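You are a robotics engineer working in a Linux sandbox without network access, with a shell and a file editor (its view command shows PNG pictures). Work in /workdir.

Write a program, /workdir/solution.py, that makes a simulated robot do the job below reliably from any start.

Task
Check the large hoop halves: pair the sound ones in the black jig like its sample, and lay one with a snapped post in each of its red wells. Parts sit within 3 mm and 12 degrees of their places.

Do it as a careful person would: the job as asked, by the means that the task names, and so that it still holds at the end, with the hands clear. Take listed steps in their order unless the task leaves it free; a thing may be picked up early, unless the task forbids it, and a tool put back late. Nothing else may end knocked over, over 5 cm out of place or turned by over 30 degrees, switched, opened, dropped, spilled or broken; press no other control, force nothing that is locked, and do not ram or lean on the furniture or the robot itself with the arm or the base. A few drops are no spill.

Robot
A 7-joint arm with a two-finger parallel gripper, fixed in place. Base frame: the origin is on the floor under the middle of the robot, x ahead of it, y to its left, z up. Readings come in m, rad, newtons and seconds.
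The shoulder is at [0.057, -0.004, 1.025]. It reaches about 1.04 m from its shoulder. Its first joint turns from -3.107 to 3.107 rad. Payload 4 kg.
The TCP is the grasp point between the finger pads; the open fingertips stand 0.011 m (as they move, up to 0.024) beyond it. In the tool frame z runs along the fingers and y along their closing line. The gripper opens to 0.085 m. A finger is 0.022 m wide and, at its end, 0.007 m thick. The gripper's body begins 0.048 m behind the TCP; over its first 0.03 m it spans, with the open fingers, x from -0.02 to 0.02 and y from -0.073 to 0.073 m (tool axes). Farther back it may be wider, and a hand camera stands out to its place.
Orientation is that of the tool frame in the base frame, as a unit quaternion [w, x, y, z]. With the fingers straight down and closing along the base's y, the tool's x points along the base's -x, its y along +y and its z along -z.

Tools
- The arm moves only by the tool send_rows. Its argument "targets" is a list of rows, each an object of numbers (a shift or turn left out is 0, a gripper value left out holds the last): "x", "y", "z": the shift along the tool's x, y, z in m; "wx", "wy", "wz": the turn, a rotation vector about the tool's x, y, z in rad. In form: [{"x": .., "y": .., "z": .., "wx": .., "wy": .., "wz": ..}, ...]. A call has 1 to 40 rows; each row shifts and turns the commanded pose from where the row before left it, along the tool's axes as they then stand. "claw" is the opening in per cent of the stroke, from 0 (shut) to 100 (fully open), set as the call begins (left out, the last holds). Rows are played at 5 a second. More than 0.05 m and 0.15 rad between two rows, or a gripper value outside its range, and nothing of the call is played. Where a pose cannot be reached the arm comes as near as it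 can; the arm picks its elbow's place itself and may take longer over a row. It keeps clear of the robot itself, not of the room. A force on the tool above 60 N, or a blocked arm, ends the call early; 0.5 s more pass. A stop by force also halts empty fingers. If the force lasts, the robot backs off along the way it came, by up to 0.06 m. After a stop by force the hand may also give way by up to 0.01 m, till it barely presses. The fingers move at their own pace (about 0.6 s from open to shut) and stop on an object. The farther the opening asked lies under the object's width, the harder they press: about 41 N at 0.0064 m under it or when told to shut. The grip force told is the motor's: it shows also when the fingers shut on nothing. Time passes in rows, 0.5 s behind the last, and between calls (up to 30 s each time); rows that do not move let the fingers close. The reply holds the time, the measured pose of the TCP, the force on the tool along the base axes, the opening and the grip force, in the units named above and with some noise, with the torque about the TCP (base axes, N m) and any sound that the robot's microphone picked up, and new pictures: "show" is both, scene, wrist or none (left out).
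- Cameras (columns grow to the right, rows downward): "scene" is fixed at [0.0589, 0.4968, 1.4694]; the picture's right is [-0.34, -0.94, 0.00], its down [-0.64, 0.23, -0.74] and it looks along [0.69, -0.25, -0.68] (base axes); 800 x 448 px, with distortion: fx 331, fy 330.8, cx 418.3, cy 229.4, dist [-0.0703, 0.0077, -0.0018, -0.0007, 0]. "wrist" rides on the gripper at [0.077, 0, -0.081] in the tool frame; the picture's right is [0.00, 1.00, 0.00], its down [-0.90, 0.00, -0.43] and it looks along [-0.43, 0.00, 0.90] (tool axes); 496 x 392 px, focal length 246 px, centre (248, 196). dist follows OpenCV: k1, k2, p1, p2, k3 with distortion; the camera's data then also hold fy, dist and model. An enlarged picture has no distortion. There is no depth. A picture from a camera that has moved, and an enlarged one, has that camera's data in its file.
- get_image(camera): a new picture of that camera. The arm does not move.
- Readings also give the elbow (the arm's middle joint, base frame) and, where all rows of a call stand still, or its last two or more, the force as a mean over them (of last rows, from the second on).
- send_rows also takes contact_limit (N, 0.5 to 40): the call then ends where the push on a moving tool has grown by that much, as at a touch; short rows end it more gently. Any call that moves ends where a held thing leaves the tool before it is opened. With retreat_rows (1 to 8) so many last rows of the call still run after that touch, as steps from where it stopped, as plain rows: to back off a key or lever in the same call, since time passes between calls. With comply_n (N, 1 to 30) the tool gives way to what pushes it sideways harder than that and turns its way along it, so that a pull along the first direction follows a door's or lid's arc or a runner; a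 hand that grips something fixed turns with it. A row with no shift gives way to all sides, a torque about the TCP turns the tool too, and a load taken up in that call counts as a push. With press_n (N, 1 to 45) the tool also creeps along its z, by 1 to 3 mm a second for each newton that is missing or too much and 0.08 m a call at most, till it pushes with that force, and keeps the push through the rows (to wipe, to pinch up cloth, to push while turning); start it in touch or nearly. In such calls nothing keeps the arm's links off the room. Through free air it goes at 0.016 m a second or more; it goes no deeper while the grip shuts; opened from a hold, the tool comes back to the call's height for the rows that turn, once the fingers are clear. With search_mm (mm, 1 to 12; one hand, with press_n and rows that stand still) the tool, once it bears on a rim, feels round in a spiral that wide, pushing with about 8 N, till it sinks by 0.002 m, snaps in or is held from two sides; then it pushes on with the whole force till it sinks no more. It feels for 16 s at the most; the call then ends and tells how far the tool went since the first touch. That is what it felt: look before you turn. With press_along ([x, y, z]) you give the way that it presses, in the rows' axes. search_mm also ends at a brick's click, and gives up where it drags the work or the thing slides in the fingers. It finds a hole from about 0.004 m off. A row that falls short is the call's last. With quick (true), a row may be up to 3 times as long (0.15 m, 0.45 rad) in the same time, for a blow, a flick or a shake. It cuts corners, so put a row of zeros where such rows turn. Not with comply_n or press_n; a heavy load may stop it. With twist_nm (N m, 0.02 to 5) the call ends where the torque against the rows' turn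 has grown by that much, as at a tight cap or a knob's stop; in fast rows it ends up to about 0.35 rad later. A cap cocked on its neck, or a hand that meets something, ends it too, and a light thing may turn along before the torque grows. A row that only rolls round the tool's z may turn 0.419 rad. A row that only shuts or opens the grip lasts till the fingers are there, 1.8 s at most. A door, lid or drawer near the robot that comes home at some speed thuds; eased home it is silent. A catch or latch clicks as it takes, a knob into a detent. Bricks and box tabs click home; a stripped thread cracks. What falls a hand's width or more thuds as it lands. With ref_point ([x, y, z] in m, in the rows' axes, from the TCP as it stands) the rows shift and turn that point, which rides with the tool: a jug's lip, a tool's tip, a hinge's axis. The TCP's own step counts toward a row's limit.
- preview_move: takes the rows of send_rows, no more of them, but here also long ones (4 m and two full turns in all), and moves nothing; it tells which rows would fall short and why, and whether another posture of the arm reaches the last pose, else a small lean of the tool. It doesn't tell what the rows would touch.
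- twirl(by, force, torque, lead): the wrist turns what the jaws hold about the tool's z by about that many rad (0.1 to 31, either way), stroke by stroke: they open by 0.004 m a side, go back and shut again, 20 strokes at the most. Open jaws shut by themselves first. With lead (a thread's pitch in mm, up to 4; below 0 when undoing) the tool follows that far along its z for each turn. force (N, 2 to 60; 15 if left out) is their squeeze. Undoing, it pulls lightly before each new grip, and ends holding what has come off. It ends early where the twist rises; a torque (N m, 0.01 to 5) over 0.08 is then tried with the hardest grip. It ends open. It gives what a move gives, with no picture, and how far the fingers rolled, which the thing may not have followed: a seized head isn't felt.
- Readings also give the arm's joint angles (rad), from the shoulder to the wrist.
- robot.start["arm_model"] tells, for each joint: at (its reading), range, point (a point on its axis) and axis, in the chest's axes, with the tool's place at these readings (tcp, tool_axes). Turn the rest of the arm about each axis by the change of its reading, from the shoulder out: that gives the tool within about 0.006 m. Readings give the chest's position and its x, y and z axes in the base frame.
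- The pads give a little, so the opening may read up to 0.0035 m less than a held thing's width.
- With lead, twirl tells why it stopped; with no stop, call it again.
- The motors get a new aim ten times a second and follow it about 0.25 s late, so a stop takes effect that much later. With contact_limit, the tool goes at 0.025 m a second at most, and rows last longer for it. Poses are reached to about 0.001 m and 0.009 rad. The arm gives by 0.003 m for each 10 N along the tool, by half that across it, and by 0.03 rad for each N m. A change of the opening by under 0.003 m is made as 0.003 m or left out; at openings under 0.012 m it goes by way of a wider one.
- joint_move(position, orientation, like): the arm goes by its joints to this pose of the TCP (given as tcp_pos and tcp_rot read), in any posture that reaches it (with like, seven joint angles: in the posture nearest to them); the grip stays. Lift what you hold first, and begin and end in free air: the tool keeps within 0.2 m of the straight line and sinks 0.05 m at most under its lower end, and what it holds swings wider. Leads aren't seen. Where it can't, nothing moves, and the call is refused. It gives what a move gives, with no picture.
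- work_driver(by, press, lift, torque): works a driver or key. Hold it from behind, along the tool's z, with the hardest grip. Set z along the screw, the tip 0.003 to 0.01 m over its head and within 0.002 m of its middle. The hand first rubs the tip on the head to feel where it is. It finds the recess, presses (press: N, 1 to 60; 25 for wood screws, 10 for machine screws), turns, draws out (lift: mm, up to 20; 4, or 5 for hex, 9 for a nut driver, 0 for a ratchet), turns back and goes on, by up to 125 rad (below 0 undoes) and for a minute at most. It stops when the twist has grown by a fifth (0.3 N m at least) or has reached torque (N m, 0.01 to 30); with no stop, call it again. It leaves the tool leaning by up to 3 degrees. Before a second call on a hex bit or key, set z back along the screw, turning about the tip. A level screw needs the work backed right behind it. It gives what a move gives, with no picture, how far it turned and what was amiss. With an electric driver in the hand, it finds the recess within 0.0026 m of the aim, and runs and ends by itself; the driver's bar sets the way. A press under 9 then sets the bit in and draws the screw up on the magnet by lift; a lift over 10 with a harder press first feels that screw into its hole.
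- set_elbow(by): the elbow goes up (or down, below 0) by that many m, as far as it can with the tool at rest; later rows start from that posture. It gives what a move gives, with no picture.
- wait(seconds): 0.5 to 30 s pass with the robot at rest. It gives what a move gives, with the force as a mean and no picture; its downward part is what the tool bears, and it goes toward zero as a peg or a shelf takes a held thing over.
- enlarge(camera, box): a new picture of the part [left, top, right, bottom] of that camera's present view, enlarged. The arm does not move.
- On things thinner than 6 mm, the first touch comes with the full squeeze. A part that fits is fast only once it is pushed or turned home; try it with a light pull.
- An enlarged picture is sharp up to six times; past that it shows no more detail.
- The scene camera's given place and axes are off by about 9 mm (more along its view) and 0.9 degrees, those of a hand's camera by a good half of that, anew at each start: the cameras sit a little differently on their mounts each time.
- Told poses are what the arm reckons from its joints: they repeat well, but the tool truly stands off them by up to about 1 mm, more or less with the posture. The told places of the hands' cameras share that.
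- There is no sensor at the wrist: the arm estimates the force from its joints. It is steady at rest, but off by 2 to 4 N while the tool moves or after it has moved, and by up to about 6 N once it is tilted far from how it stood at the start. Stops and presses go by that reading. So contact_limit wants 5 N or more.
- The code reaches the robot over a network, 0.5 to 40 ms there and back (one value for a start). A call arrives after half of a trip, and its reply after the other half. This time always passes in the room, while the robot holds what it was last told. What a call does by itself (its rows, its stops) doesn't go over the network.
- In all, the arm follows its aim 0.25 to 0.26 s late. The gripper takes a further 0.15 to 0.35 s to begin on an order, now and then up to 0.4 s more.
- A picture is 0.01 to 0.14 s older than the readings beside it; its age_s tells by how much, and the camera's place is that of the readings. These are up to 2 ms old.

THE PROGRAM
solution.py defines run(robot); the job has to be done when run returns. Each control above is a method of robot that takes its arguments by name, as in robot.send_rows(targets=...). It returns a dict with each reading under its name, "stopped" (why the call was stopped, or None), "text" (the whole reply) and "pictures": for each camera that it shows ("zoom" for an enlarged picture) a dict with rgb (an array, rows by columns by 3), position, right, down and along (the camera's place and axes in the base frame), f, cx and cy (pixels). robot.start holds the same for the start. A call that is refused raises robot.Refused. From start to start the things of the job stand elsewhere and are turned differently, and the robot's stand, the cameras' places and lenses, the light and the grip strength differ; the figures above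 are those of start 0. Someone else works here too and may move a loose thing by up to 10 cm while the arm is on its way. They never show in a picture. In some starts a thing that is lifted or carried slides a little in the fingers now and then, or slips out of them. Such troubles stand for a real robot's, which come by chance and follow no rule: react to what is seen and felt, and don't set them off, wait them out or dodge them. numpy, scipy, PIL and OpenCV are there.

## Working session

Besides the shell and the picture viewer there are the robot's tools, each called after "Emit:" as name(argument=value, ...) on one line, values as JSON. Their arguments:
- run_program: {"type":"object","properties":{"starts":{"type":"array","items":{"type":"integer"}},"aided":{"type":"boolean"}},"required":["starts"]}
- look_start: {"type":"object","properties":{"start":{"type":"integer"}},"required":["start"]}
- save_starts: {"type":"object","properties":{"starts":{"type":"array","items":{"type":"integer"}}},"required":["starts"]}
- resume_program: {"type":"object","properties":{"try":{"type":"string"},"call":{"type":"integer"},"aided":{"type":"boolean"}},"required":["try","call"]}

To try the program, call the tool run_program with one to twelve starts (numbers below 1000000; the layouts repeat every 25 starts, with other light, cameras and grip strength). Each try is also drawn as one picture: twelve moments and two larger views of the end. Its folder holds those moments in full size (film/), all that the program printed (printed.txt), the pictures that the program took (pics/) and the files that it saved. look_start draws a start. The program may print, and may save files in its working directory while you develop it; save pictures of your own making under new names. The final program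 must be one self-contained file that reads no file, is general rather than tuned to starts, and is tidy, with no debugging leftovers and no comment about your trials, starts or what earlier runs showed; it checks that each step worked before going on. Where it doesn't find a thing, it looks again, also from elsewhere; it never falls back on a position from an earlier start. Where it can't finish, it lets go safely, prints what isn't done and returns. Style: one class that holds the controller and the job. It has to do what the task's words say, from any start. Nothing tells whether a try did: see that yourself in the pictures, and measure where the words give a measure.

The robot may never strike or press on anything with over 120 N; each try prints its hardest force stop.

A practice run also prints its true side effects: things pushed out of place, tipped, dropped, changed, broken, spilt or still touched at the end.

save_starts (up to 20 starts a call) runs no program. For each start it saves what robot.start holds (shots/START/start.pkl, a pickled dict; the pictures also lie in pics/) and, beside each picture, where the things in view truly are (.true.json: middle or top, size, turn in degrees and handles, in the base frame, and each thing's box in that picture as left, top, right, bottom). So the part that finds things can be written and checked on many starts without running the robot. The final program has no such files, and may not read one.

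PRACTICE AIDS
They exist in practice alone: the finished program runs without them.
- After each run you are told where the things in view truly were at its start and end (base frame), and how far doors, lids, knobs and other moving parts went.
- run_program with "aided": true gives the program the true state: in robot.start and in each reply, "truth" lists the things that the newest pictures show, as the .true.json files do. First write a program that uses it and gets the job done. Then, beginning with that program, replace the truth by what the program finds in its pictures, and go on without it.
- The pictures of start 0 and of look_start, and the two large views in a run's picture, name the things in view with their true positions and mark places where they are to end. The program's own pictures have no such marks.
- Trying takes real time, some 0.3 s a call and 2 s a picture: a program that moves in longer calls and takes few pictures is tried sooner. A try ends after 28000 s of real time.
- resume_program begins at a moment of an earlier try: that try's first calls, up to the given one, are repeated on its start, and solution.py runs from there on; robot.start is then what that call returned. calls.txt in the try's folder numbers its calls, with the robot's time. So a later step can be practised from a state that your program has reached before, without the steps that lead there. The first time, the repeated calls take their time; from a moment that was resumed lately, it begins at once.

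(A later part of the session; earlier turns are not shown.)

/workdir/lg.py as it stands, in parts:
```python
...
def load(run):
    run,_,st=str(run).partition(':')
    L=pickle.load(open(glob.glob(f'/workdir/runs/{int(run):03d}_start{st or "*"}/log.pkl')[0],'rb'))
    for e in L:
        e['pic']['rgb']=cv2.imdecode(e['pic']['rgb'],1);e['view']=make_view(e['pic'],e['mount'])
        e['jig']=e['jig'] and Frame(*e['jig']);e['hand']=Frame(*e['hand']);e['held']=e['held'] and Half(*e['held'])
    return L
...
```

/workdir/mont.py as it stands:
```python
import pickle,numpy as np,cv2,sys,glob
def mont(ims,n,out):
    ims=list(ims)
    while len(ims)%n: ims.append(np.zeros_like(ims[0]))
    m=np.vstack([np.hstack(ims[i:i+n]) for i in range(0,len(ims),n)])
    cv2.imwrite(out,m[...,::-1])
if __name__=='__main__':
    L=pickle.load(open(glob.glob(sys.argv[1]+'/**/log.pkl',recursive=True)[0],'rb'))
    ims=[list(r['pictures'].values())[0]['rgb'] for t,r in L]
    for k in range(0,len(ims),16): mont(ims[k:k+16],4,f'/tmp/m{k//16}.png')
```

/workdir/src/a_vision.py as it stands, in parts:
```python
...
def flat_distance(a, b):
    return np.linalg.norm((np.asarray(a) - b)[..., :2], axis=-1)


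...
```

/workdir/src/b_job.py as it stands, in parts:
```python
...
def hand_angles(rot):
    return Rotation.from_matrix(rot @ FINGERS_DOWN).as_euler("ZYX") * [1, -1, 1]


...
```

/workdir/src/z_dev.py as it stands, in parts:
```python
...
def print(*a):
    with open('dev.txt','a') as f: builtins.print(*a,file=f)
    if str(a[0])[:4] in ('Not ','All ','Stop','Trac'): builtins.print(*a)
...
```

```bash
cd /workdir && cat src/b_job.py
```

```text
# ---------------------------------------------------------------- the hand

def hand_rot(heading, tilt=0.0, roll=0.0):
    """The hand with its camera towards the heading and its fingers tilted that way."""
    return about_z(heading) @ FINGERS_DOWN @ turn([0, tilt, 0]) @ turn([roll, 0, 0])


def hand_angles(rot):
    return Rotation.from_matrix(rot @ FINGERS_DOWN).as_euler("ZYX") * [1, -1, 1]


def row_between(start, end):
    shift = to_local(start, to_world(end, -TIP * UP)) + TIP * UP
    spin = Rotation.from_matrix(start.rot.T @ end.rot).as_rotvec()
    return dict(zip(("x", "y", "z", "wx", "wy", "wz"), np.r_[shift, spin].tolist()))


def grips_for(side):
    """Ways to hold a half, in its frame.

    Only an upright grip from end to end, at no cost, suits the jig.  The tilted ones and
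    those across the wall serve to fetch a half that lies far off or hemmed in.
    """
    centre, heading, width = {-1: ([-6.0, -1.2], 14, 28.3), 1: ([3.3, -1.4], -14, 31.2)}[side]
    ends = (38 * MM, (width - 5.6) * MM, ((width - 1) * MM, 32 * MM))
    across = (19 * MM, 3 * MM, (3.8 * MM, 12 * MM))
    aside = about_z(np.radians(heading))[:, 0] * (8.3 if side > 0 else 0)   # clears the post half
    options = [((np.r_[centre, 3.0] + aside) * MM, np.radians(heading), 0.0, ends, 0.0),
               (np.array([side * 10.5, -2, 3.0]) * MM, np.radians(side * 80), 0.0, across, 1.5)]
    for tilt in (0.55, 0.8):
        options.append((np.r_[centre, 2.0] * MM, np.radians(heading), tilt, ends, 1 + tilt))
        options += [(radial(side, angle) * (RING - MM) + 2.3 * MM * UP, side * angle, tilt,
                     (19 * MM, 0.0, (3 * MM, 9 * MM)), 2 + tilt)
                    for angle in np.radians([45, 70, 95, 120])]
    for (point, heading, tilt, jaws, cost), flip in itertools.product(options, (0, np.pi)):
        rot = hand_rot(heading + flip, tilt)
        yield Grip(point + (11 * MM if tilt else 0) * rot[:, 0], rot, *jaws, cost)


def finger_hull(opening):
    """Points on the outside of the fingers and their links, in the hand's frame."""
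    levels = [(0, 11, 0), (0, 11, 4), (0, 11, 7.5), (10, 11, 14), (25, 11, 17),
              (42, 14, 24), (58, 20, 32), (75, 20, 40)]
    return np.array([(along * wide * MM, side * (opening / 2 + thick * MM), -back * MM)
                     for back, wide, thick in levels
                     for along in np.linspace(-1, 1, 7) for side in (-1, 1)])


class HoopSorter:
    """The arm's controller and the job."""

    def __init__(self, robot):
        self.robot = robot
        self.reply = robot.start
        self.aim = self.start_hand = self.hand()
        model = robot.start["arm_model"]
        shoulder, elbow, wrist = np.array(model["point"])[[1, 3, 5]]
        self.shoulder = shoulder + robot.start["chest position"]
        self.arm_length = np.linalg.norm(elbow - shoulder) + np.linalg.norm(wrist - elbow)
        self.hand_length = np.linalg.norm(model["tcp"] - wrist) + TIP
        self.mount = np.zeros(6)
        self.jig = None
        self.loose = []       # halves that are still to be placed
        self.seated = {}      # by index into PLACES: the half as it sits, in the jig's frame
        self.grip = None      # the grip in use, where it was taken
        self.held = None      # the half in the fingers, in the hand's frame

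    # ------------------------------------------------------------ moving

    def hand(self):
        rot = Rotation.from_quat(np.roll(self.reply["tcp_rot"], -1)).as_matrix()
        return Frame(self.reply["tcp_pos"] + TIP * rot[:, 2], rot)

    def angles(self, pose):
        """Heading, tilt and roll, with the heading counted so that the last joint can follow."""
        angles = hand_angles(pose.rot)
        outward = bearing(pose.pos - self.shoulder)
        angles[0] = outward + wrap(angles[0] - outward)
        return angles

    def stretch(self, pose):
        """The way from the shoulder to the wrist at this pose of the hand."""
        return to_world(pose, -self.hand_length * UP) - self.shoulder

    def reaches(self, pose):
        return 0.3 < np.linalg.norm(self.stretch(pose)) < self.arm_length - 17 * MM

    def drawn_in(self, pose):
        """The pose, drawn in level as far as it takes to keep the elbow bent."""
        stretch = self.stretch(pose)
        room = np.sqrt((self.arm_length - 7 * MM) ** 2 - stretch[2] ** 2)
        excess = max(0.0, 1 - room / flat_distance(stretch, 0))
        return Frame(pose.pos - excess * stretch * [1, 1, 0], pose.rot)

    def move(self, *goals, opening=None, step=0.045, trust=0.4, **options):
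        """Take the hand through these poses; False if the move ended early.

        The commanded pose isn't told, so it is tracked, and drawn towards the readings by trust.
        """
        path = [self.aim]
        for goal in goals:
            start, angles = path[-1], self.angles(path[-1])
            shift, swing = goal.pos - start.pos, self.angles(goal) - angles
            count = int(max(np.linalg.norm(shift) / step, abs(swing).sum() / 0.14)) + 1
            path += [self.drawn_in(Frame(start.pos + k * shift, hand_rot(*(angles + k * swing))))
                     for k in np.arange(1, count + 1) / count]
        path += [path[-1]] * (1 if goals else 2)
        if opening is not None:
            options["claw"] = 100 * opening / STROKE
        for first in range(0, len(path) - 1, 40):
            part = path[first:first + 41]
            self.reply = self.robot.send_rows(targets=list(map(row_between, part, part[1:])), **options)
            if self.reply["stopped"] or "out of reach" in self.reply["text"]:
                self.aim = self.hand()
                return False
        aim, hand = path[-1], self.hand()
        slack = Rotation.from_matrix(hand.rot @ aim.rot.T).as_rotvec()
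        self.aim = Frame(aim.pos + trust * (hand.pos - aim.pos), turn(trust * slack) @ aim.rot)
        return True

    def above(self, pose, height):
        """The pose, raised if need be to this height over the table."""
        return raised(pose, max(0.0, self.jig.pos[2] + height - pose.pos[2]))

    def swing_to(self, pose):
        """Go to a pose in free air by the joints, with the elbow up and the wrist unwound."""
        like = [bearing(pose.pos - self.shoulder), 0.5, 0, 1.5, 0, 0.8, 0]
        self.reply = self.robot.joint_move(
            position=to_world(pose, -TIP * UP).tolist(), like=like,
            orientation=np.roll(Rotation.from_matrix(pose.rot).as_quat(), 1).tolist())
        self.aim = self.hand()

    def travel(self, pose, **options):
        """Take the empty hand to a pose, over everything that stands near the jig."""
        pose = self.above(pose, CLEAR_HEIGHT)
        if not self.move(self.above(self.aim, CLEAR_HEIGHT), pose, **options):
            self.swing_to(self.drawn_in(pose))
            if not self.move(pose, **options):
                raise RuntimeError("the arm doesn't get where it is sent")

    def settle(self, pose, across):
        """Bring the hand closely onto a pose, most closely along the direction across.

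        The joints stick on tiny corrections, so each new approach starts a little higher.
        """
        self.move(pose)
        for _ in range(10):
            miss = self.hand().pos - pose.pos
            if abs(miss @ across) < 0.25 * MM and np.linalg.norm(miss) < 0.7 * MM:
                break
            target = pose._replace(pos=pose.pos - 0.3 * miss)
            if not self.move(raised(target, 2 * MM), target, trust=0.2):
                break

    # ------------------------------------------------------------ looking

    def viewpoint(self, point, distant=False):
        """A pose from which the camera looks down on a point, clear of the fingers."""
        sight = np.array([-0.06, 0, 0.24] if distant else [0.03, 0, 0.115])
        for tilt in np.arange(0.4 if distant else 0.0, 0.85, 0.1):
            rot = hand_rot(bearing(point - self.shoulder), tilt)
            pose = Frame(point - rot @ sight, rot)
            if np.linalg.norm(self.stretch(pose)) < self.arm_length - 25 * MM:
                break
        return pose

    def view(self):
        return make_view(self.reply["pictures"]["wrist"], self.mount)

    def zoom(self, point, size):
        """An enlarged view of a square of this size round a point."""
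        camera = relative(self.start_hand, make_view(self.robot.start["pictures"]["wrist"], self.mount))
        camera = placed(self.hand(), camera)
        shape = np.array(camera.rgb.shape[1::-1])
        half = shape / 2 * np.clip(size / pixel_size(camera, point) / shape[1], 1 / 6, 1)
        centre = np.clip(project(camera, point), half, shape - half)
        box = np.round(np.r_[centre - half, centre + half]).astype(int).tolist()
        return make_view(self.robot.enlarge(camera="wrist", box=box)["pictures"]["zoom"], self.mount)

    def search_jig(self):
        """Look along the table until the jig shows."""
        ahead = bearing(self.start_hand.pos - self.shoulder) / 2
        for distance, aside in itertools.product((0.52, 0.62), (0, 0.45, -0.45, 0.9, -0.9)):
            heading = ahead + aside
            spot = self.shoulder + about_z(heading) @ [distance, 0, 0]
            self.swing_to(Frame(np.r_[spot[:2], self.start_hand.pos[2]], hand_rot(heading, 0.44)))
            self.move(opening=0, show="wrist")
            self.jig = find_jig(self.view())
            if self.jig is not None:
                return
        raise RuntimeError("the jig is nowhere in sight")

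    def calibrate(self):
        """Measure the camera's mount and the jig's place on the stops, seen from all sides."""
        pictures = [self.reply["pictures"]["wrist"]]
        for height, heading, tilt in ((0.14, 0, 0.44), (0.12, -1.6, 0), (0.11, 0, -0.1),
                                      (0.08, 1.6, 0.6), (0.07, 1.6, 0), (0.07, -1.6, 0)):
            self.move(Frame(to_world(self.jig, [-0.02, -0.02, height]),
                            hand_rot(yaw_of(self.jig) + np.pi / 2 + heading, tilt)),
                      opening=STROKE, show="wrist")
            pictures.append(self.reply["pictures"]["wrist"])
            self.mount, self.jig, misses = fit_mount(pictures, self.mount, self.jig)
        return len(misses) >= 50 and misses.std() < 0.4 * MM

    def sits(self, view, index, least_score):
        """The half at a place, in the jig's frame, if one is seen to sit there properly."""
        place = PLACES[index]
        expected = placed(self.jig, self.seated.get(index, place))
        half = relative(self.jig, fit_half(view, whiteness(view), expected))
        if (half.score >= least_score and flat_distance(middle(half), middle(place)) < 2.2 * MM
                and abs(wrap(yaw_of(half))) < np.radians(9)):
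            return half
        return None

    def locate_jig(self):
        """Look down on the jig, and follow it if it has slid or been moved."""
        for _ in range(3):
            self.travel(self.viewpoint(to_world(self.jig, [0, -0.02, 0])), show="wrist")
            jig = track_jig(self.view(), self.jig)
            if jig is not None:
                if flat_distance(to_world(jig, NESTS), to_world(self.jig, NESTS)).max() > 0.8 * MM:
                    self.jig = jig
                return
            table = self.jig.pos[2]
            self.search_jig()
            self.jig = self.jig._replace(pos=unproject(self.view(), project(self.view(), self.jig.pos), table))
        raise RuntimeError("the jig's stops can't be made out")

    def inspect_jig(self):
        """See whether the halves put into the jig still sit there."""
        self.locate_jig()
        for index in sorted(self.seated):
            if PLACES[index].kind != "catch":
                view = self.zoom(to_world(self.jig, PLACES[index].pos), 0.06)
            unfounded = PLACES[index].kind == "catch" and index - 1 not in self.seated
            if unfounded or self.sits(view, index, 0.5) is None:
                del self.seated[index]

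    def survey(self):
        """Find and check every half that doesn't yet sit in its place."""
        known, self.loose = self.loose, []
        sample_pair = [Half(kind, NESTS[0], np.eye(3), 0) for kind in ("post", "catch")]
        fixed = [placed(self.jig, half) for half in sample_pair + list(self.seated.values())]
        for along in (-0.3, -0.15, 0, 0.15, 0.3):
            self.travel(self.viewpoint(to_world(self.jig, [along, -0.06, 0]), distant=True),
                        opening=0, show="wrist")
            centre = to_world(self.jig, [along, 0.02, 0])
            for point in spot_arcs(self.view(), centre, 0.26):
                if any(flat_distance(point, middle(half)) < 11 * MM for half in fixed + self.loose):
                    continue
                half = next((half for half in known if flat_distance(point, middle(half)) < 5 * MM), None)
                half = half or self.read(point, 0.07, 8 * MM)[0]
                if half and all(flat_distance(middle(half), middle(other)) > 5 * MM
                                for other in fixed + self.loose):
                    self.loose.append(half)

    def read(self, point, size, reach):
        """The half near a point of the table or the jig, or None; and the view of it."""
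        stray = on_jig(self.jig, point, 5 * MM)
        point = np.r_[point[:2], self.jig.pos[2] + HEIGHT / 2 + stray * (FLOOR + RIM) / 2]
        view = self.zoom(point, size)
        return read_half(view, point, reach, stray), view

    # ------------------------------------------------------------ handling

    def choose_grip(self, half, view):
        """The best grip on a half that the arm reaches and the fingers have room for."""
        low, bulky = clearance_maps(view, half, self.jig)
        stray = on_jig(self.jig, middle(half), 5 * MM)
        level = Frame(np.r_[half.pos[:2], self.jig.pos[2] + stray * (FLOOR + 0.3 * MM)],
                      about_z(yaw_of(half)))

        def cost(grip):
            hull = to_world(grip, finger_hull(grip.opening))
            cells = ((hull - middle(half))[:, 1::-1].T + SURROUNDINGS) / MM
            heights = hull[:, 2] - level.pos[2]
            gap = min(map_coordinates(low, cells[:, heights < HEIGHT + MM], order=1, cval=1).min(),
                      map_coordinates(bulky, cells[:, heights < 0.066], order=1, cval=1).min())
            twist = abs(self.angles(grip)[0] - bearing(grip.pos - self.shoulder))
            return grip.cost + 0.1 * twist + 10 * (twist > 2.5) + 2 * np.sqrt(max(0, 1.5 - gap / MM))

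        grips = [placed(level, grip) for grip in grips_for(SIDE[half.kind])]
        grip = min(filter(self.reaches, grips), key=cost, default=None)
        return grip._replace(cost=1) if grip and stray else grip

    def holding(self):
        least, most = self.grip.widths
        return self.reply["finger_force"] > 4 and least < self.reply["gripper_width"] < most

    def pick(self, half, grip):
        """Take a half off the table or the jig; False if it isn't in the fingers afterwards."""
        stray = on_jig(self.jig, middle(half), 5 * MM)
        self.travel(grip, opening=grip.opening)
        if not self.move(raised(grip, HOVER), contact_limit=TOUCH):
            return False
        if not stray:
            view = self.zoom(middle(half), 0.055)
            white = whiteness(view)
            seen = fit_half(view, white, half)
            if seen.score < 0.5 or (not grip.cost and kind_of(view, white, seen) != half.kind):
                return False
            grip, half = placed(seen, relative(half, grip)), seen
        if not self.move(grip, contact_limit=TOUCH):
            return False
        miss = self.hand().pos - grip.pos
        if abs(miss[2]) > 0.6 * MM or np.linalg.norm(miss) > 1.5 * MM:
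            self.move(raised(grip, 2 * MM), grip, contact_limit=TOUCH)
        self.move(opening=grip.shut, trust=0)
        hand = self.hand()
        centred = half._replace(pos=half.pos - to_local(hand, grip.pos)[1] * hand.rot[:, 1])
        self.grip, self.held = grip, relative(hand, centred)
        if not self.holding():
            self.release()
        return self.held is not None

    def release(self):
        """Open the fingers where they are and draw them up."""
        opening = min(self.grip.opening, self.grip.widths[1] + 5 * MM)
        self.move(opening=opening, trust=0)
        self.held = None
        self.move(raised(self.aim, HOVER))

    def carry(self, pose, **options):
        """Bring the held half over a pose of the hand; False if it is lost on the way."""
        height = CARRY_HEIGHT + (10 * MM if self.grip.cost else 0)
        arrived = self.move(self.above(self.aim, height), self.above(pose, height), pose, **options)
        if not self.holding():
            self.release()
        return arrived and self.held is not None

    def lay_down(self, pose):
        """Set the held half down on the table at this pose of the hand."""
        self.carry(raised(pose, 12 * MM))
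        if self.held is None:
            return None
        self.move(raised(pose, 0.7 * MM), contact_limit=TOUCH)
        half = placed(self.hand(), self.held)
        self.release()
        return half

    def free_spot(self, grip):
        """A pose like this grip's over bare table, well within the upright hand's reach."""
        spots = to_world(self.jig, [(x, y, 0) for x in np.arange(-0.3, 0.31, 0.02)
                                    for y in np.arange(-0.15, 0, 0.02) if abs(x) > 0.19 or y < -0.11])
        taken = [middle(half) for half in self.loose] + [grip.pos]
        for _ in range(5):
            room = flat_distance(spots[:, None], np.array(taken)).min(1)
            merit = (20 * np.minimum(room, 0.06) - 2 * abs(flat_distance(spots, self.shoulder) - 0.62)
                     - 0.5 * flat_distance(spots, grip.pos))
            spot = spots[merit.argmax()]
            self.travel(self.viewpoint(spot))
            if is_bare(self.zoom(spot, 0.1), spot, 0.038):
                swing = about_z(bearing(spot - self.shoulder) - bearing(grip.pos - self.shoulder))
                height = grip.pos[2] - FLOOR * on_jig(self.jig, grip.pos, 5 * MM)
                return Frame(np.r_[spot[:2], height], swing @ grip.rot)
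            taken.append(spot)
        raise RuntimeError("there is no free spot on the table")

    def entry(self, index):
        """The pose in which a half has the most room to go into its place, in the jig's frame."""
        place = PLACES[index]
        if place.kind == "post":
            return place._replace(pos=place.pos + [0, 0.5 * MM, 0.7 * MM], rot=about_z(-0.015))
        if place.kind == "broken":
            return raised(place, 2.3 * MM)
        post = self.seated[index - 1]
        x, y, _ = (post.pos - place.pos) / MM
        offset = np.array([np.clip(x / 2 - 0.1, -0.4, 0.3), np.clip(y - 0.3, -0.7, 0.4), 1.0]) * MM
        return place._replace(pos=place.pos + offset,
                              rot=about_z(np.clip(wrap(yaw_of(post)) + 0.025, -0.03, 0.07)))

    def hand_for(self, half):
        """The upright pose of the hand that brings the held half to this pose."""
        rot = hand_rot(hand_angles(half.rot @ self.held.rot.T)[0])
        return Frame(half.pos - rot @ self.held.pos, rot)

    def check_held(self):
        """Measure the half in the fingers; False if it no longer lies as it was taken."""
        expected = placed(self.hand(), self.held)
        view = self.zoom(middle(expected), 0.045)
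        seen = fit_half(view, whiteness(view), expected)
        shift, swing = middle(seen) - middle(expected), wrap(yaw_of(seen) - yaw_of(expected))
        if seen.score < 0.45 or np.linalg.norm(shift) > 1.2 * MM or abs(swing) > 0.08:
            return False
        blend = seen._replace(pos=(seen.pos + expected.pos) / 2, rot=about_z(swing / 2) @ expected.rot)
        self.held = relative(self.hand(), blend)
        return True

    def insert(self, index):
        """Lower the held half into its place; False if it keeps meeting something."""
        entry = self.entry(index)
        for x, y, yaw in ((0, 0, 0), (0, 0, 0), (0.3, 0, 0.02), (0.3, 0, -0.02), (-0.4, 0, 0), (0, 0.5, 0)):
            pose = self.hand_for(placed(self.jig, placed(entry, Frame(np.array([x, y, 0]) * MM, about_z(yaw)))))
            self.settle(raised(pose, 4.3 * MM), self.jig.rot[:, 0])
            if not self.holding():
                return False
            self.move(pose, step=2.5 * MM, trust=0)
            if self.hand().pos[2] - pose.pos[2] < 1.1 * MM:
                return True
        return False

    def put(self, index):
        """Bring the held half to its place; False unless it is then seen to sit there."""
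        if not self.carry(raised(self.hand_for(placed(self.jig, self.entry(index))), 10 * MM)):
            return False
        if not (self.check_held() and self.insert(index)):
            return False
        self.release()
        half = self.sits(self.zoom(to_world(self.jig, PLACES[index].pos + 4 * MM * UP), 0.05), index, 0.7)
        if half is not None:
            self.seated[index] = half
            self.locate_jig()
        return half is not None

    # ------------------------------------------------------------ the job

    def open_places(self):
        return [index for index in range(len(PLACES)) if index not in self.seated]

    def next_task(self):
        """The next half to move and its place, which is None for a stray on the jig."""
        strays = [half for half in self.loose if on_jig(self.jig, middle(half), 5 * MM)]
        if strays:
            return max(strays, key=lambda half: half.kind == "catch"), None
        for index in self.open_places():
            halves = [half for half in self.loose if half.kind == PLACES[index].kind]
            if halves and (PLACES[index].kind != "catch" or index - 1 in self.seated):
                return min(halves, key=lambda half: flat_distance(half.pos, self.shoulder)), index
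        return None

    def handle(self, listed, index):
        """Put a half in its place, or first where it can be gripped well; False on a setback."""
        self.loose = [half for half in self.loose if half is not listed]
        self.travel(self.viewpoint(middle(listed)), opening=38 * MM)
        half, view = self.read(middle(listed), 2 * SURROUNDINGS, 6 * MM)
        grip = half and self.choose_grip(half, view)
        if grip is None:
            return False
        if grip.cost or index is None:
            spot = self.free_spot(grip)
            half = self.pick(half, grip) and self.lay_down(spot)
        elif half.kind == PLACES[index].kind:
            done = self.pick(half, grip) and self.put(index)
            if self.held is not None:
                self.lay_down(self.grip)
            return done
        if half:
            self.loose.append(half)
        return bool(half)

    def work(self):
        for _ in range(3):
            self.search_jig()
            if self.calibrate():
                break
        else:
            raise RuntimeError("the jig can't be measured well enough")
        fruitless = 0
        while self.open_places() and fruitless < 6:
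            before = len(self.seated)
            self.survey()
            for _ in range(3 * len(PLACES)):
                task = self.next_task()
                if task is None or not self.handle(*task):
                    break
            self.inspect_jig()
            fruitless = 0 if len(self.seated) > before else fruitless + 1

    def run(self):
        try:
            self.work()
        except (RuntimeError, self.robot.Refused) as trouble:
            print("Stopped:", trouble)
        missing = [PLACES[index].kind for index in self.open_places()]
        print("Not done, still to be placed: " + ", ".join(missing) if missing else "All halves are in place.")


def run(robot):
    HoopSorter(robot).run()
```

```bash
cd /workdir && cat src/z_dev.py build.sh ev.sh lg.py t6.py
```

```text
# ---- development logging
import pickle, traceback, inspect, builtins
def print(*a):
    with open('dev.txt','a') as f: builtins.print(*a,file=f)
    if str(a[0])[:4] in ('Not ','All ','Stop','Trac'): builtins.print(*a)
class Tap:
    def __init__(s, robot):
        s.r=robot; s.start=robot.start; s.Refused=robot.Refused; s.n=0; s.truth=None; s.log=[]; s.job=None; s.t=0
    def __getattr__(s, name):
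        def call(**kw):
            r=getattr(s.r,name)(**kw); s.n+=1; s.t=r.get('t',s.t)
            if r.get('pictures'):
                s.truth=r.get('truth')
                st=[f.function for f in inspect.stack(0)[1:12] if f.function[0] not in '<_' and f.function not in ('w','move','travel','zoom','run','work','handle')]
                for k,p in r['pictures'].items():
                    p=dict(p);p['rgb']=cv2.imencode('.png',np.asarray(p['rgb']))[1]
                    s.log.append(dict(n=s.n,cam=k,pic=p,stack=st,mount=s.job.mount,jig=s.job.jig and tuple(s.job.jig),truth=s.truth,held=s.job.held and tuple(s.job.held),hand=tuple(s.job.hand()),point=getattr(s.job,'zp',None)))
            ls=[l for l in r['text'].split('\n') if any(w in l for w in ('stop','reach','sound','heard','short'))and 'stops so far' not in l]
            if ls: print('   !!',s.n,name,ls,r.get('tcp_pos'),r.get('gripper_width'),r.get('joint angles'))
            return r
        return call
def fh(h):
    return 'None' if not h else f'{h.kind} {(middle(h)*1000).round(1)} yaw {np.degrees(wrap(yaw_of(h))):.1f} sc {h.score:.2f}'
class Dev(HoopSorter):
    def p(s,*a): print(f'[{s.robot.n} {s.robot.t:.0f}]',*a)
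    def tr(s,P):
        T=[t for t in s.robot.truth or [] if 'half' in t['name']]
        if not T: return ''
        t=min(T,key=lambda t:np.linalg.norm(t['centre']-P))
        return f"| T {t['name'][:6]} {t['centre']} {t['yaw']} {t['tilt']}" if flat_distance(t['centre'],P)<.02 else '| T none'
    def zoom(s,point,size):
        s.zp=point; return super().zoom(point,size)
    def calibrate(s):
        r=super().calibrate(); s.p('calib',r,s.mount,s.jig.pos,np.degrees(yaw_of(s.jig)).round(2)); return r
    def survey(s):
        s.quiet=True; super().survey(); s.quiet=False
        s.p('SURVEY',{k:sum(h.kind==k for h in s.loose) for k in SIDE},'open',[PLACES[i].kind[0] for i in s.open_places()],sorted(round(float(h.score),2) for h in s.loose)[:4])
    def inspect_jig(s):
        b=set(s.seated); super().inspect_jig(); s.p('INSPECT lost',b-set(s.seated),s.jig.pos)
    def read(s,point,size,reach):
        h,v=super().read(point,size,reach)
        if not getattr(s,'quiet',0) or (h and h.score<.8): s.p(' read',fh(h),s.tr(point))
        return h,v
    def choose_grip(s,h,v):
        g=super().choose_grip(h,v)
        if not g or g.cost: s.p(' GRIP',g and (g.cost,s.angles(g).round(2),g.opening),'r',flat_distance(h.pos,s.shoulder).round(3))
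        return g
    def pick(s,h,g):
        r=super().pick(h,g); s.p(' pick' if r else ' PICKFAIL',s.reply['gripper_width'],s.reply['finger_force'],'z',((s.hand().pos[2]-s.jig.pos[2])*1000).round(1)); return r
    def release(s):
        if not s.holding(): s.p(' RELEASE-EMPTY',s.reply['gripper_width'],s.reply['finger_force'],s.hand().pos)
        super().release()
    def move(s,*g,**k):
        h=s.hand(); r=super().move(*g,**k)
        if not g and s.held is not None: s.p(' drift',((s.hand().pos-h.pos)@s.jig.rot*1000).round(2),np.degrees(s.angles(h)[0]).round())
        return r
    def locate_jig(s):
        j=s.jig; super().locate_jig(); t=track_jig(s.view(),j)
        s.p(' jig' if j is s.jig else ' JIGMOVED',t and ((t.pos-j.pos)*1000).round(2),t and np.degrees(wrap(yaw_of(t)-yaw_of(j))).round(2),len(match_stops(s.view(),s.jig,.005)[0]))
    def check_held(s):
        e=placed(s.hand(),s.held); r=super().check_held()
        p=dict(s.robot.log[-1]['pic']);p['rgb']=cv2.imdecode(p['rgb'],1);v=make_view(p,s.mount);f=fit_half(v,whiteness(v),e)
        s.p(' held' if r else ' HELDFAIL',((middle(f)-middle(e))@s.hand().rot*1000).round(2)[:2],np.degrees(wrap(yaw_of(f)-yaw_of(e))).round(1),round(f.score,2),s.reply['gripper_width'],'jig',(s.jig.pos[:2]*1000).round(2),np.degrees(yaw_of(s.jig)).round(2),(middle(e)[2]*1000).round(1),s.tr(middle(e)))
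        return r
    def settle(s,*a):
        s.ns+=1; return super().settle(*a)
    def insert(s,i):
        s.ns=0;n=s.robot.n; r=super().insert(i); h=relative(s.jig,placed(s.hand(),s.held))
        s.p(' insert' if r and s.ns==1 else ' INSERT',r,s.ns,s.robot.n-n,((h.pos-PLACES[i].pos)*1000).round(2),np.degrees(wrap(yaw_of(h))).round(1),s.reply['wrist_force']); return r
    def sits(s,v,i,least):
        r=super().sits(v,i,least)
        h=relative(s.jig,fit_half(v,whiteness(v),placed(s.jig,s.seated.get(i,PLACES[i]))))
        s.p(' sits' if r else ' SITSFAIL',i,((h.pos-PLACES[i].pos)*1000).round(2)[:2],np.degrees(wrap(yaw_of(h))).round(1),round(h.score,2),s.tr(middle(placed(s.jig,h)))); return r
    def handle(s,h,i):
        s.p('HANDLE',i,fh(h)); r=super().handle(h,i)
        if not r: s.p('SETBACK')
        return r
def run(robot):
    np.set_printoptions(suppress=True,linewidth=200,precision=4)
    tap=Tap(robot); job=tap.job=Dev(tap)
    try: job.run()
    except Exception: print(traceback.format_exc())
    pickle.dump(tap.log,open('log.pkl','wb'))
cd /workdir
if [ "$1" = final ]; then cat src/a_vision.py src/b_job.py > solution.py; else cat src/a_vision.py src/b_job.py src/z_dev.py $1 > solution.py; fi
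python3 -c "import solution"
for d in /workdir/runs/$(printf %03d $1)_start${2:-*}; do echo "== $d"; f=$d/dev.txt; [ -f $f ] || f=$d/printed.txt; grep -E 'calib|SURVEY|GRIP|FAIL|INSERT|EMPTY|JIGMOVED|!!|lost \{|Trace|Error|Stopped|Not done|All halves' $f | sed -E "s/open \[[^]]*\]//" | cut -c1-${W:-190} | head -n ${N:-22}; done
import pickle,sys,glob
import numpy as np,cv2
exec(open('/workdir/src/a_vision.py').read()+open('/workdir/src/b_job.py').read())
from mont import mont
np.set_printoptions(suppress=True,linewidth=200,precision=3)
def load(run):
    run,_,st=str(run).partition(':')
    L=pickle.load(open(glob.glob(f'/workdir/runs/{int(run):03d}_start{st or "*"}/log.pkl')[0],'rb'))
    for e in L:
        e['pic']['rgb']=cv2.imdecode(e['pic']['rgb'],1);e['view']=make_view(e['pic'],e['mount'])
        e['jig']=e['jig'] and Frame(*e['jig']);e['hand']=Frame(*e['hand']);e['held']=e['held'] and Half(*e['held'])
    return L
def overlay(v,h,k=1):
    im=cv2.resize(v.rgb,None,fx=k,fy=k,interpolation=cv2.INTER_CUBIC).copy()
    if h is None: return im
    P,N=outline(SIDE[h.kind]);W=to_world(h,P)
    e,f=bright_edges(v,whiteness(v),W,N@h.rot.T,.0005+1.5*pixel_size(v,h.pos))
    for a,b,ok in zip(project(v,W),project(v,e),f):
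        cv2.circle(im,tuple(int(x) for x in np.round((a+.5)*k-.5)),2,(255,0,0) if ok else (255,255,0),-1)
        if ok: cv2.circle(im,tuple(int(x) for x in np.round((b+.5)*k-.5)),1,(0,0,255),-1)
    cv2.putText(im,f'{h.kind} {h.score:.2f}',(5,40),0,.6,(255,255,0),2)
    return im
def lab(im,e):
    im=im.copy();cv2.putText(im,f"{e['n']} {' '.join(e['stack'][:4])}",(5,18),0,.5,(255,255,0),1);return im
if __name__=='__main__':
    L=load(sys.argv[1]);ims=[]
    for e in L:
        if any(str(e['n'])==a or a in e['stack'] or ('-' in a and int(a.split('-')[0])<=e['n']<=int(a.split('-')[1])) for a in sys.argv[2:]): ims.append(lab(e['view'].rgb,e))
    mont(ims[:16],3 if len(ims)<=9 else 4,'/tmp/m.png')
from lg import *
ims=[]
for run in sys.argv[1:]:
  for e in load(run):
    if 'read' in e['stack']:
        v=e['view'];w=whiteness(v);P=e['point']
        reach={'survey':8,'pick':4}.get(e['stack'][-1],6)*MM
        fits=[fit_half(v,w,g) for g in guess_halves(v,w,P,reach)]
        h=max(fits,key=lambda h:h.score)
        T=[t for t in e['truth'] if 'half' in t['name'] and flat_distance(t['centre'],P)<.015]
        if h.score<.8 and (T or h.score>.45) and e['n']<270:
            print(run,e['n'],e['stack'],[round(f.score,2) for f in fits],P,T and T[0]['centre']);ims.append(lab(overlay(v,h),e))
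mont(ims[:12],3,'/tmp/m.png')
```

View /workdir/start0/pics/000_scene.png

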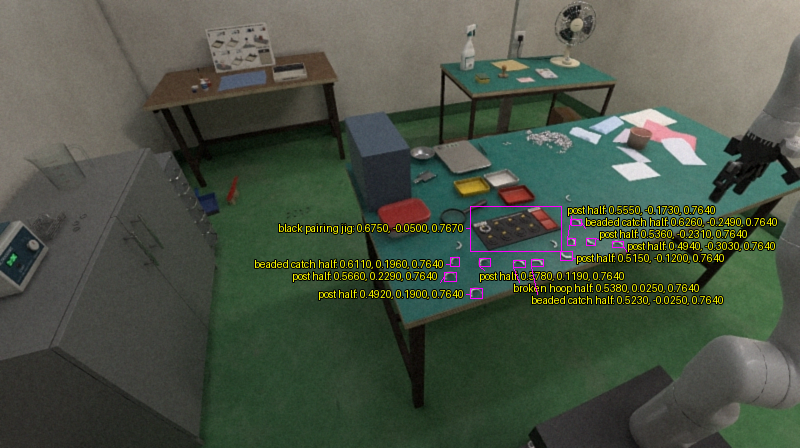

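```bash
cd /workdir && ls runs runs/010_start4 runs/010_start4/film && N=40 sh ev.sh 10 4 && N=40 sh ev.sh 10 5
```

```text
runs:
002_start1
003_start1
004_start1
005_start1
006_start1
007_start1
008_start1
009_start1
009_start3
009_start5
010_start0
010_start2
010_start3
010_start4
010_start5
010_start6
010_start7
010_start8

runs/010_start4:
calls.txt
dev.txt
film
film.png
log.pkl
pics
printed.txt
solution.py

runs/010_start4/film:
00_0s.png
01_30s.png
02_61s.png
03_88s.png
04_111s.png
05_147s.png
06_192s.png
07_245s.png
08_305s.png
09_381s.png
10_501s.png
11_597s.png
== /workdir/runs/010_start4
[12 37] calib True [-0.0015 -0.0035  0.0087  0.0016 -0.0056 -0.0028] [ 0.6745 -0.0503  0.7596] -89.94
[36 55] SURVEY {'post': 7, 'broken': 2, 'catch': 7}  [0.83, 0.89, 0.91, 0.91]
[54 80]  GRIP (2.55, array([-2.01,  0.55,  0.  ]), 0.019) r 0.439
[67 105]  GRIP (2.55, array([0.12, 0.55, 0.  ]), 0.019) r 0.482
[97 150]  GRIP (1.5, array([ 0.08, -0.  ,  0.  ]), 0.019) r 0.526
[140 204]  INSERT True 5 21 [-0.4   0.76  0.7 ] -1.1 [-1.1, -1.6, -1.5]
[248 363]  RELEASE-EMPTY 0.0252 0.0 [0.6051 0.1554 0.7629]
[250 365]  PICKFAIL 0.0372 0.0 z 23.4
[265 384] SURVEY {'post': 2, 'broken': 2, 'catch': 3}  [0.84, 0.91, 0.91, 0.96]
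[314 459]  GRIP (1.55, array([-0.08,  0.55, -0.  ]), 0.038) r 0.714
[346 503]  GRIP (1.55, array([-1.1 ,  0.55,  0.  ]), 0.038) r 0.789
[411 594]  JIGMOVED [ 0.68 -0.29  0.  ] -0.06 8
[412 595]  JIGMOVED [-0.76  0.4   0.  ] -0.0 8
All halves are in place.
== /workdir/runs/010_start5
[8 31] calib True [0.0026 0.0001 0.0149 0.0024 0.0033 0.0021] [0.6245 0.2998 0.7602] -90.21
[33 50] SURVEY {'post': 7, 'broken': 3, 'catch': 6}  [0.8, 0.87, 0.89, 0.9]
[53 80]  GRIP (1.55, array([2.42, 0.55, 0.  ]), 0.038) r 0.425
[97 148]  JIGMOVED [-0.76  0.58  0.  ] 0.22 7
[114 171]  INSERT True 3 8 [0.1  0.22 1.32] 0.7 [1.1, 2.1, 2.5]
[118 178]  JIGMOVED [ 0.86 -0.78  0.  ] -0.28 7
[120 180]  GRIP (1.5, array([ 0.86, -0.  ,  0.  ]), 0.019) r 0.564
[224 335]  RELEASE-EMPTY 0.0252 0.1 [0.5482 0.4728 0.763 ]
[226 338]  PICKFAIL 0.0374 0.0 z 22.9
[241 355] SURVEY {'post': 2, 'broken': 3, 'catch': 2}  [0.8, 0.89, 0.9, 0.96]
[243 360]  GRIP (1.55, array([1.82, 0.55, 0.  ]), 0.038) r 0.767
[294 431]  GRIP (2.55, array([0.55, 0.55, 0.  ]), 0.019) r 0.777
[322 471]  GRIP (2.8, array([ 0.67,  0.8 , -0.  ]), 0.019) r 0.903
[388 566]  GRIP (1.55, array([1.23, 0.55, 0.  ]), 0.038) r 0.792
All halves are in place.
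```

```bash
cd /workdir && grep -nE '^\[(23[5-9]|24[0-9]|25[0-9]|26[0-9]|27[0-9]) ' runs/010_start4/dev.txt | cut -c1-220; sed -n '240,252p' runs/010_start4/calls.txt | cut -c1-400; echo; grep -nE '^\[(21[5-9]|22[0-9]|24[0-9]|25[0-9]|26[0-9]|27[0-9]) ' runs/010_start5/dev.txt | cut -c1-220;  sed -n '217,228p' runs/010_start5/calls.txt | cut -c1-400
```

```text
86:[237 346]  insert True 1 4 [0.02 0.91 0.79] -1.2 [0.3, -3.6, -1.7]
87:[238 347]  drift [-0.2  -0.32 -0.  ] 103.0
88:[240 348]  sits 8 [-0.48 -0.48] -1.9 0.87 | T post h [0.645, 0.008, 0.77] -92.0 0
89:[241 352]  jig [0.29 0.22 0.  ] -0.04 8
90:[241 352] HANDLE 9 catch [606.5 158.6 763.4] yaw -86.2 sc 1.00
91:[243 354]  read catch [606.5 158.7 763.4] yaw -86.6 sc 1.00 | T beaded [0.607, 0.16, 0.764] -87.0 0
92:[248 363]  RELEASE-EMPTY 0.0252 0.0 [0.6051 0.1554 0.7629]
93:[249 364]  drift [ 0.   0.  -0.1] 80.0
94:[250 365]  PICKFAIL 0.0372 0.0 z 23.4
95:[250 365] SETBACK
96:[251 368]  jig [0.2  0.17 0.  ] 0.0 8
97:[252 368]  sits 0 [0.44 0.59] -1.2 0.77 | T post h [0.694, 0.007, 0.77] -92.0 0
98:[252 368]  sits 1 [-0.03  0.59] 0.3 0.94 | T beaded [0.693, -0.005, 0.77] -90.0 0
99:[253 368]  sits 2 [0.44 0.58] -1.9 0.73 | T post h [0.694, -0.043, 0.77] -92.0 0
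100:[253 368]  sits 3 [-0.    0.59] 0.0 0.95 | T beaded [0.693, -0.055, 0.77] -90.0 0
101:[254 368]  sits 4 [0.29 0.55] -0.7 0.8 | T post h [0.694, -0.093, 0.77] -90.0 0
102:[254 368]  sits 5 [-0.13  0.14] 0.9 0.97 | T beaded [0.693, -0.105, 0.77] -89.0 0
103:[255 368]  sits 6 [0.47 0.58] -1.4 0.86 | T post h [0.646, 0.057, 0.77] -92.0 0
104:[255 368]  sits 7 [0.12 0.16] 0.1 0.94 | T post h [0.646, 0.057, 0.77] -92.0 0
105:[256 368]  sits 8 [-0.49 -0.48] -1.6 0.91 | T post h [0.645, 0.008, 0.77] -92.0 0
106:[256 368] INSPECT lost set() [ 0.6745 -0.0503  0.7596]
107:[265 384] SURVEY {'post': 2, 'broken': 2, 'catch': 3} open ['c', 'p', 'c', 'p', 'c', 'b', 'b'] [0.84, 0.91, 0.91, 0.96]
108:[265 384] HANDLE 9 catch [571.7  87.7 763.4] yaw -81.6 sc 1.00
109:[267 388]  read catch [571.6  87.4 763.4] yaw -82.0 sc 1.00 | T beaded [0.573, 0.089, 0.764] -82.0 0
110:[272 398]  pick 0.0312 18.5 z 3.1
111:[274 400]  held [-0.01  0.26] 0.7 0.84 0.0312 jig [674.51 -50.25] -89.94 779.6 | T beaded [0.644, -0.005, 0.78] -90.0 0
112:[277 403]  insert True 1 3 [-0.25 -0.84  0.87] -0.7 [1.4, -1.6, 0.5]
113:[278 404]  drift [0.1 0.1 0.3] 75.0
240 348.2 s enlarge
241 352.2 s send_rows
242 354.3 s send_rows
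243 354.3 s enlarge
244 357.0 s send_rows
245 360.1 s send_rows
246 360.1 s enlarge
247 361.6 s send_rows
248 363.0 s send_rows
249 364.1 s send_rows
250 365.0 s send_rows
251 368.3 s send_rows
252 368.4 s enlarge

83:[216 320]  sits 8 [0.12 0.61] -1.7 0.86 | T post h [0.596, 0.358, 0.77] -92.0 0
84:[217 324]  jig [-0.16  0.1   0.  ] 0.0 7
85:[217 324] HANDLE 9 catch [546.7 476.5 764. ] yaw -50.8 sc 1.00
86:[219 326]  read catch [548.  476.1 764. ] yaw -51.4 sc 1.00 | T beaded [0.548, 0.478, 0.764] -51.0 0
87:[224 335]  RELEASE-EMPTY 0.0252 0.1 [0.5482 0.4728 0.763 ]
88:[225 336]  drift [-0.   0.1  0. ] 115.0
89:[226 338]  PICKFAIL 0.0374 0.0 z 22.9
90:[226 338] SETBACK
91:[227 341]  jig [-0.06 -0.52  0.  ] -0.06 7
92:[228 341]  sits 0 [ 0.42 -0.28] -1.4 0.89 | T post h [0.644, 0.357, 0.77] -91.0 0
93:[228 341]  sits 1 [-0.41 -0.54] 0.5 0.98 | T beaded [0.643, 0.346, 0.77] -89.0 0
94:[229 341]  sits 2 [0.57 0.86] -1.8 0.77 | T post h [0.644, 0.307, 0.77] -92.0 0
95:[229 341]  sits 3 [-0.09 -0.75] 0.8 0.91 | T beaded [0.642, 0.296, 0.77] -89.0 0
102:[241 355] SURVEY {'post': 2, 'broken': 3, 'catch': 2} open ['c', 'p', 'c', 'p', 'c', 'b', 'b'] [0.8, 0.89, 0.9, 0.96]
103:[241 355] HANDLE 9 catch [644.5 486.8 764. ] yaw -61.3 sc 1.00
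104:[243 360]  read catch [645.9 486.1 764. ] yaw -61.6 sc 1.00 | T beaded [0.646, 0.488, 0.764] -61.0 0
105:[243 360]  GRIP (1.55, array([1.82, 0.55, 0.  ]), 0.038) r 0.767
106:[250 371]  pick 0.0311 26.8 z 7.7
107:[253 375]  drift [0. 0. 0.] 113.0
108:[254 376] HANDLE 9 catch [501.4 488.2 765.4] yaw -53.2 sc 1.00
109:[256 380]  read catch [501.1 487.7 764. ] yaw -54.8 sc 1.00 | T beaded [0.502, 0.489, 0.764] -55.0 0
110:[261 388]  pick 0.0311 27.1 z 2.6
111:[263 391]  held [-0.08  0.38] -0.7 0.78 0.0311 jig [624.64 299.62] -90.27 781.7 | T beaded [0.596, 0.345, 0.782] -91.0 0
112:[268 396]  insert True 1 5 [ 0.04 -0.11  0.7 ] -0.3 [1.5, 2.3, 2.8]
113:[269 397]  drift [0.11 0.04 0.  ] 76.0
114:[271 398]  sits 9 [ 0.14 -0.13] -0.8 0.97 | T beaded [0.595, 0.345, 0.77] -91.0 0
115:[272 401]  jig [0.04 0.38 0.  ] 0.11 7
116:[272 401] HANDLE 10 post [451.  544.3 764. ] yaw 168.1 sc 0.90
117:[274 403]  read post [451.8 543.8 764. ] yaw 167.9 sc 0.87 | T post h [0.449, 0.544, 0.764] 168.0 0
118:[279 412]  pick 0.0285 30.6 z 3.3
217 324.5 s send_rows
218 326.4 s send_rows
219 326.4 s enlarge
220 329.3 s send_rows
221 332.3 s send_rows
222 332.3 s enlarge
223 333.9 s send_rows
224 335.2 s send_rows
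225 336.5 s send_rows
226 337.5 s send_rows
227 340.8 s send_rows
228 340.8 s enlarge
```

```bash
cd /workdir && python3 lg.py 10:4 242-275
```

```text
(no output)
```

View /tmp/m.png

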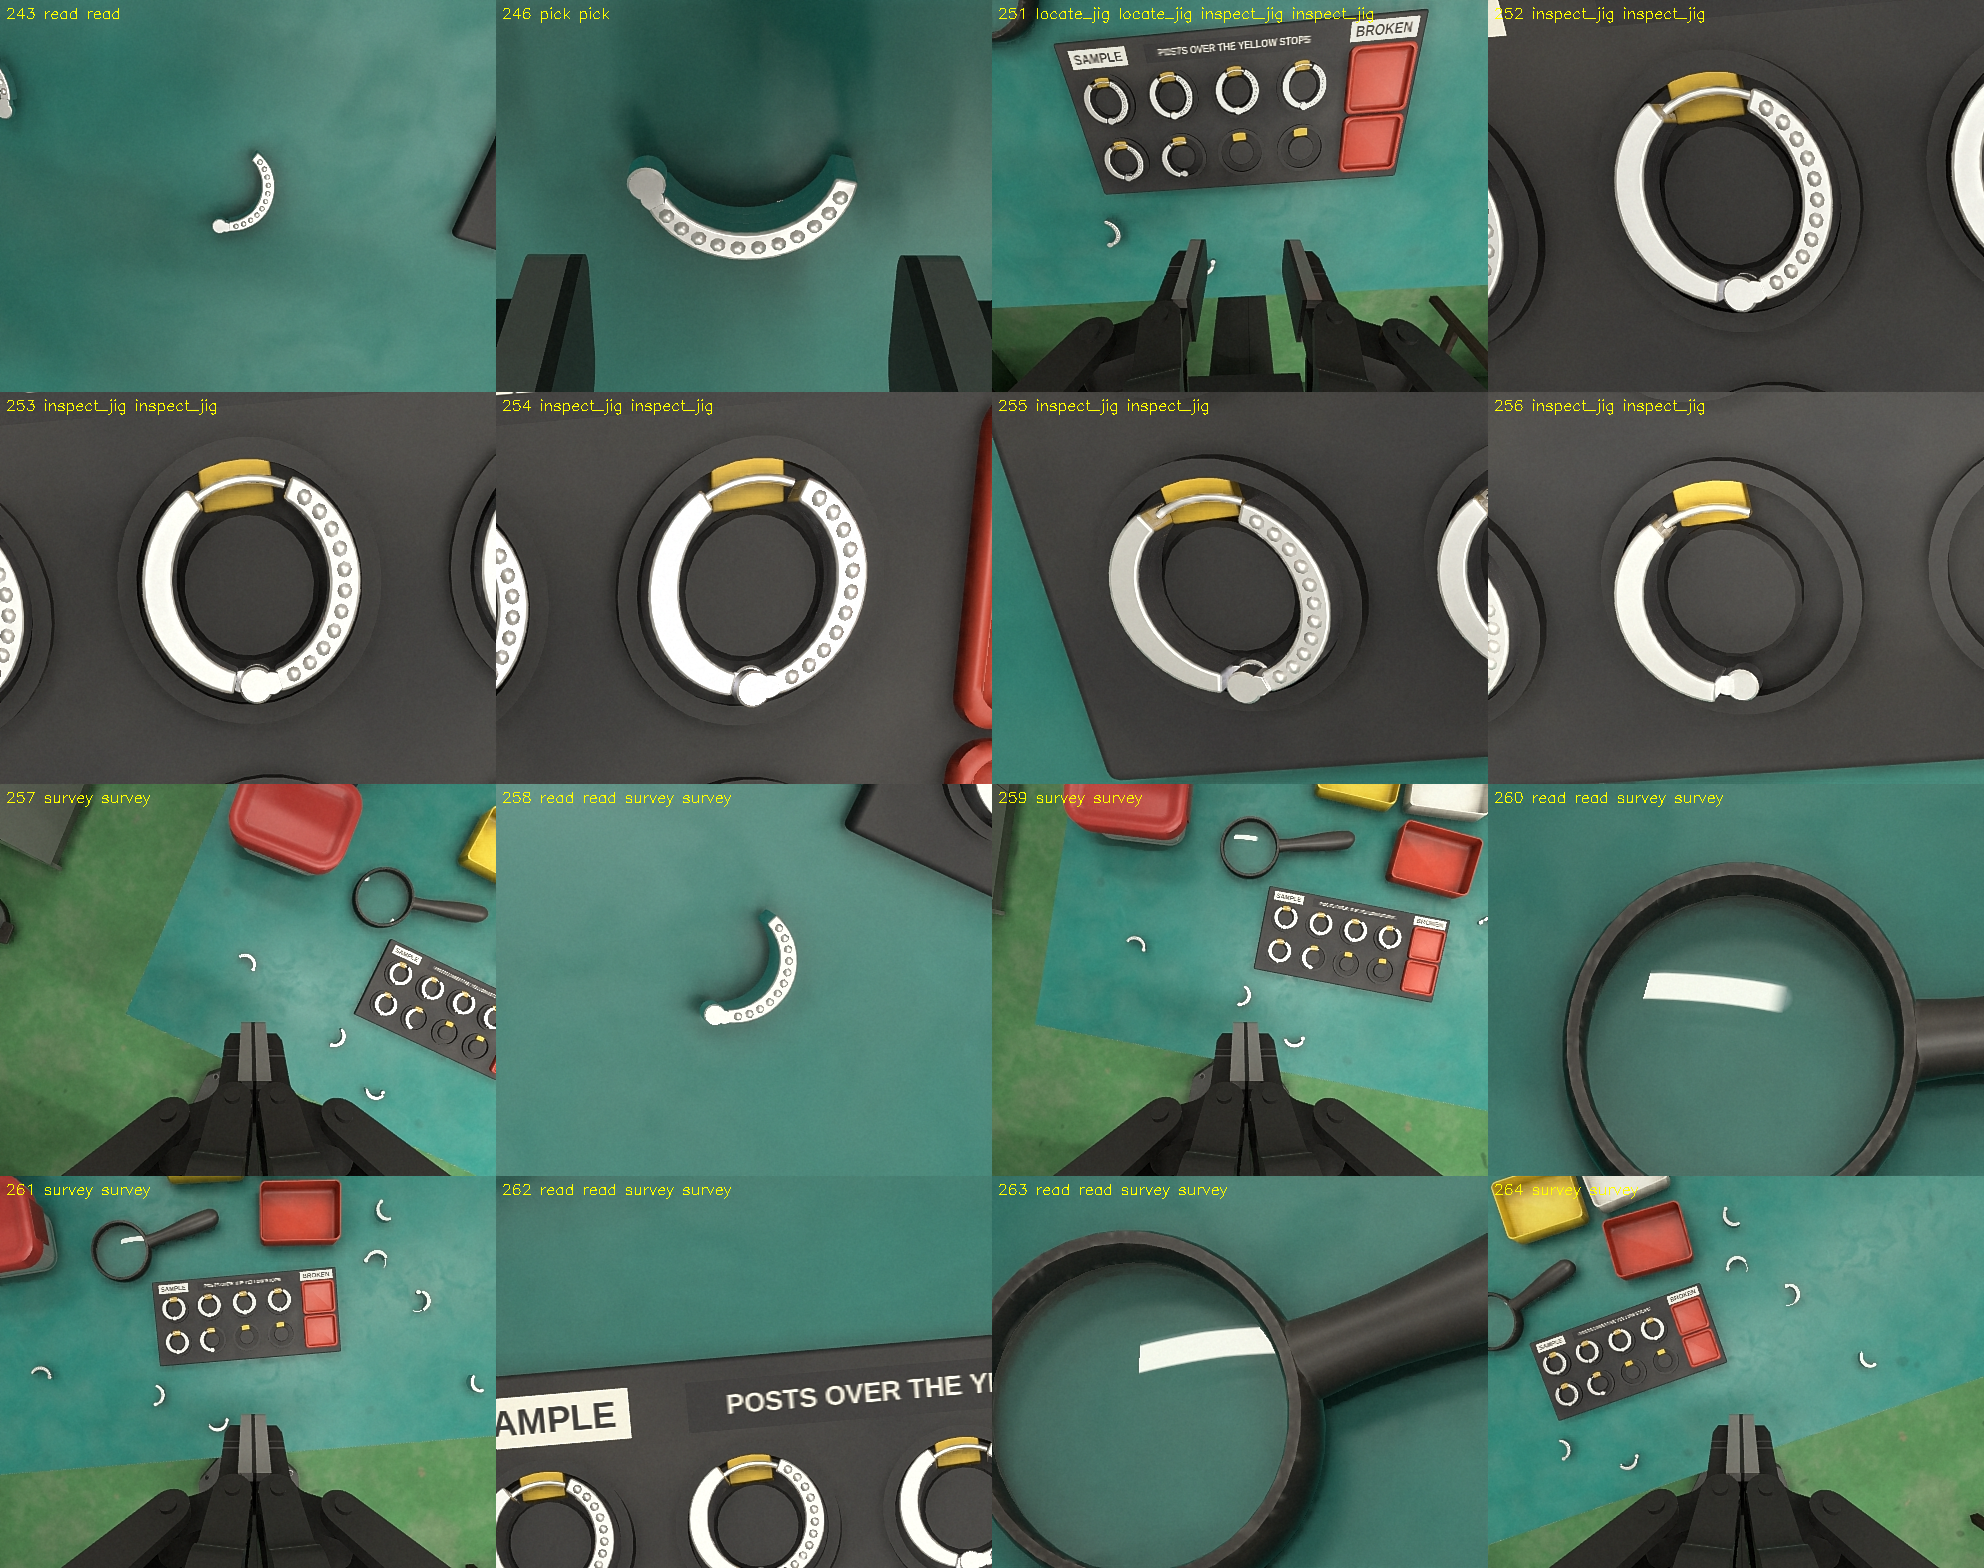

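```bash
cd /workdir && cat > t7.py <<'E'
from lg import *
for run,n,P in (('10:4',246,[.607,.16,.764]),('10:5',222,[.548,.478,.764])):
    for e in load(run):
        if n-4<=e['n']<=n+22 and e['truth']:
            T=[t for t in e['truth'] if 'half' in t['name'] and flat_distance(t['centre'],P)<.04]
            if T: print(run,e['n'],e['stack'],[(t['name'],t['centre'],t['yaw'],t['tilt']) for t in T], e['hand'].pos, np.degrees(hand_angles(e['hand'].rot)))
E
python3 t7.py
```

```text
10:4 243 ['read', 'read'] [('beaded catch half', [0.607, 0.16, 0.764], -87.0, 0)] [0.578 0.151 0.878] [16.552  0.097 -0.13 ]
10:4 246 ['pick', 'pick'] [('beaded catch half', [0.607, 0.16, 0.764], -87.0, 0)] [0.605 0.155 0.783] [79.127 -0.161 -0.015]
10:5 219 ['read', 'read'] [('beaded catch half', [0.548, 0.478, 0.764], -51.0, 0)] [0.525 0.455 0.879] [44.922 -0.044 -0.106]
10:5 222 ['pick', 'pick'] [('beaded catch half', [0.548, 0.478, 0.764], -51.0, 0)] [0.549 0.472 0.783] [114.399  -0.13   -0.22 ]
```

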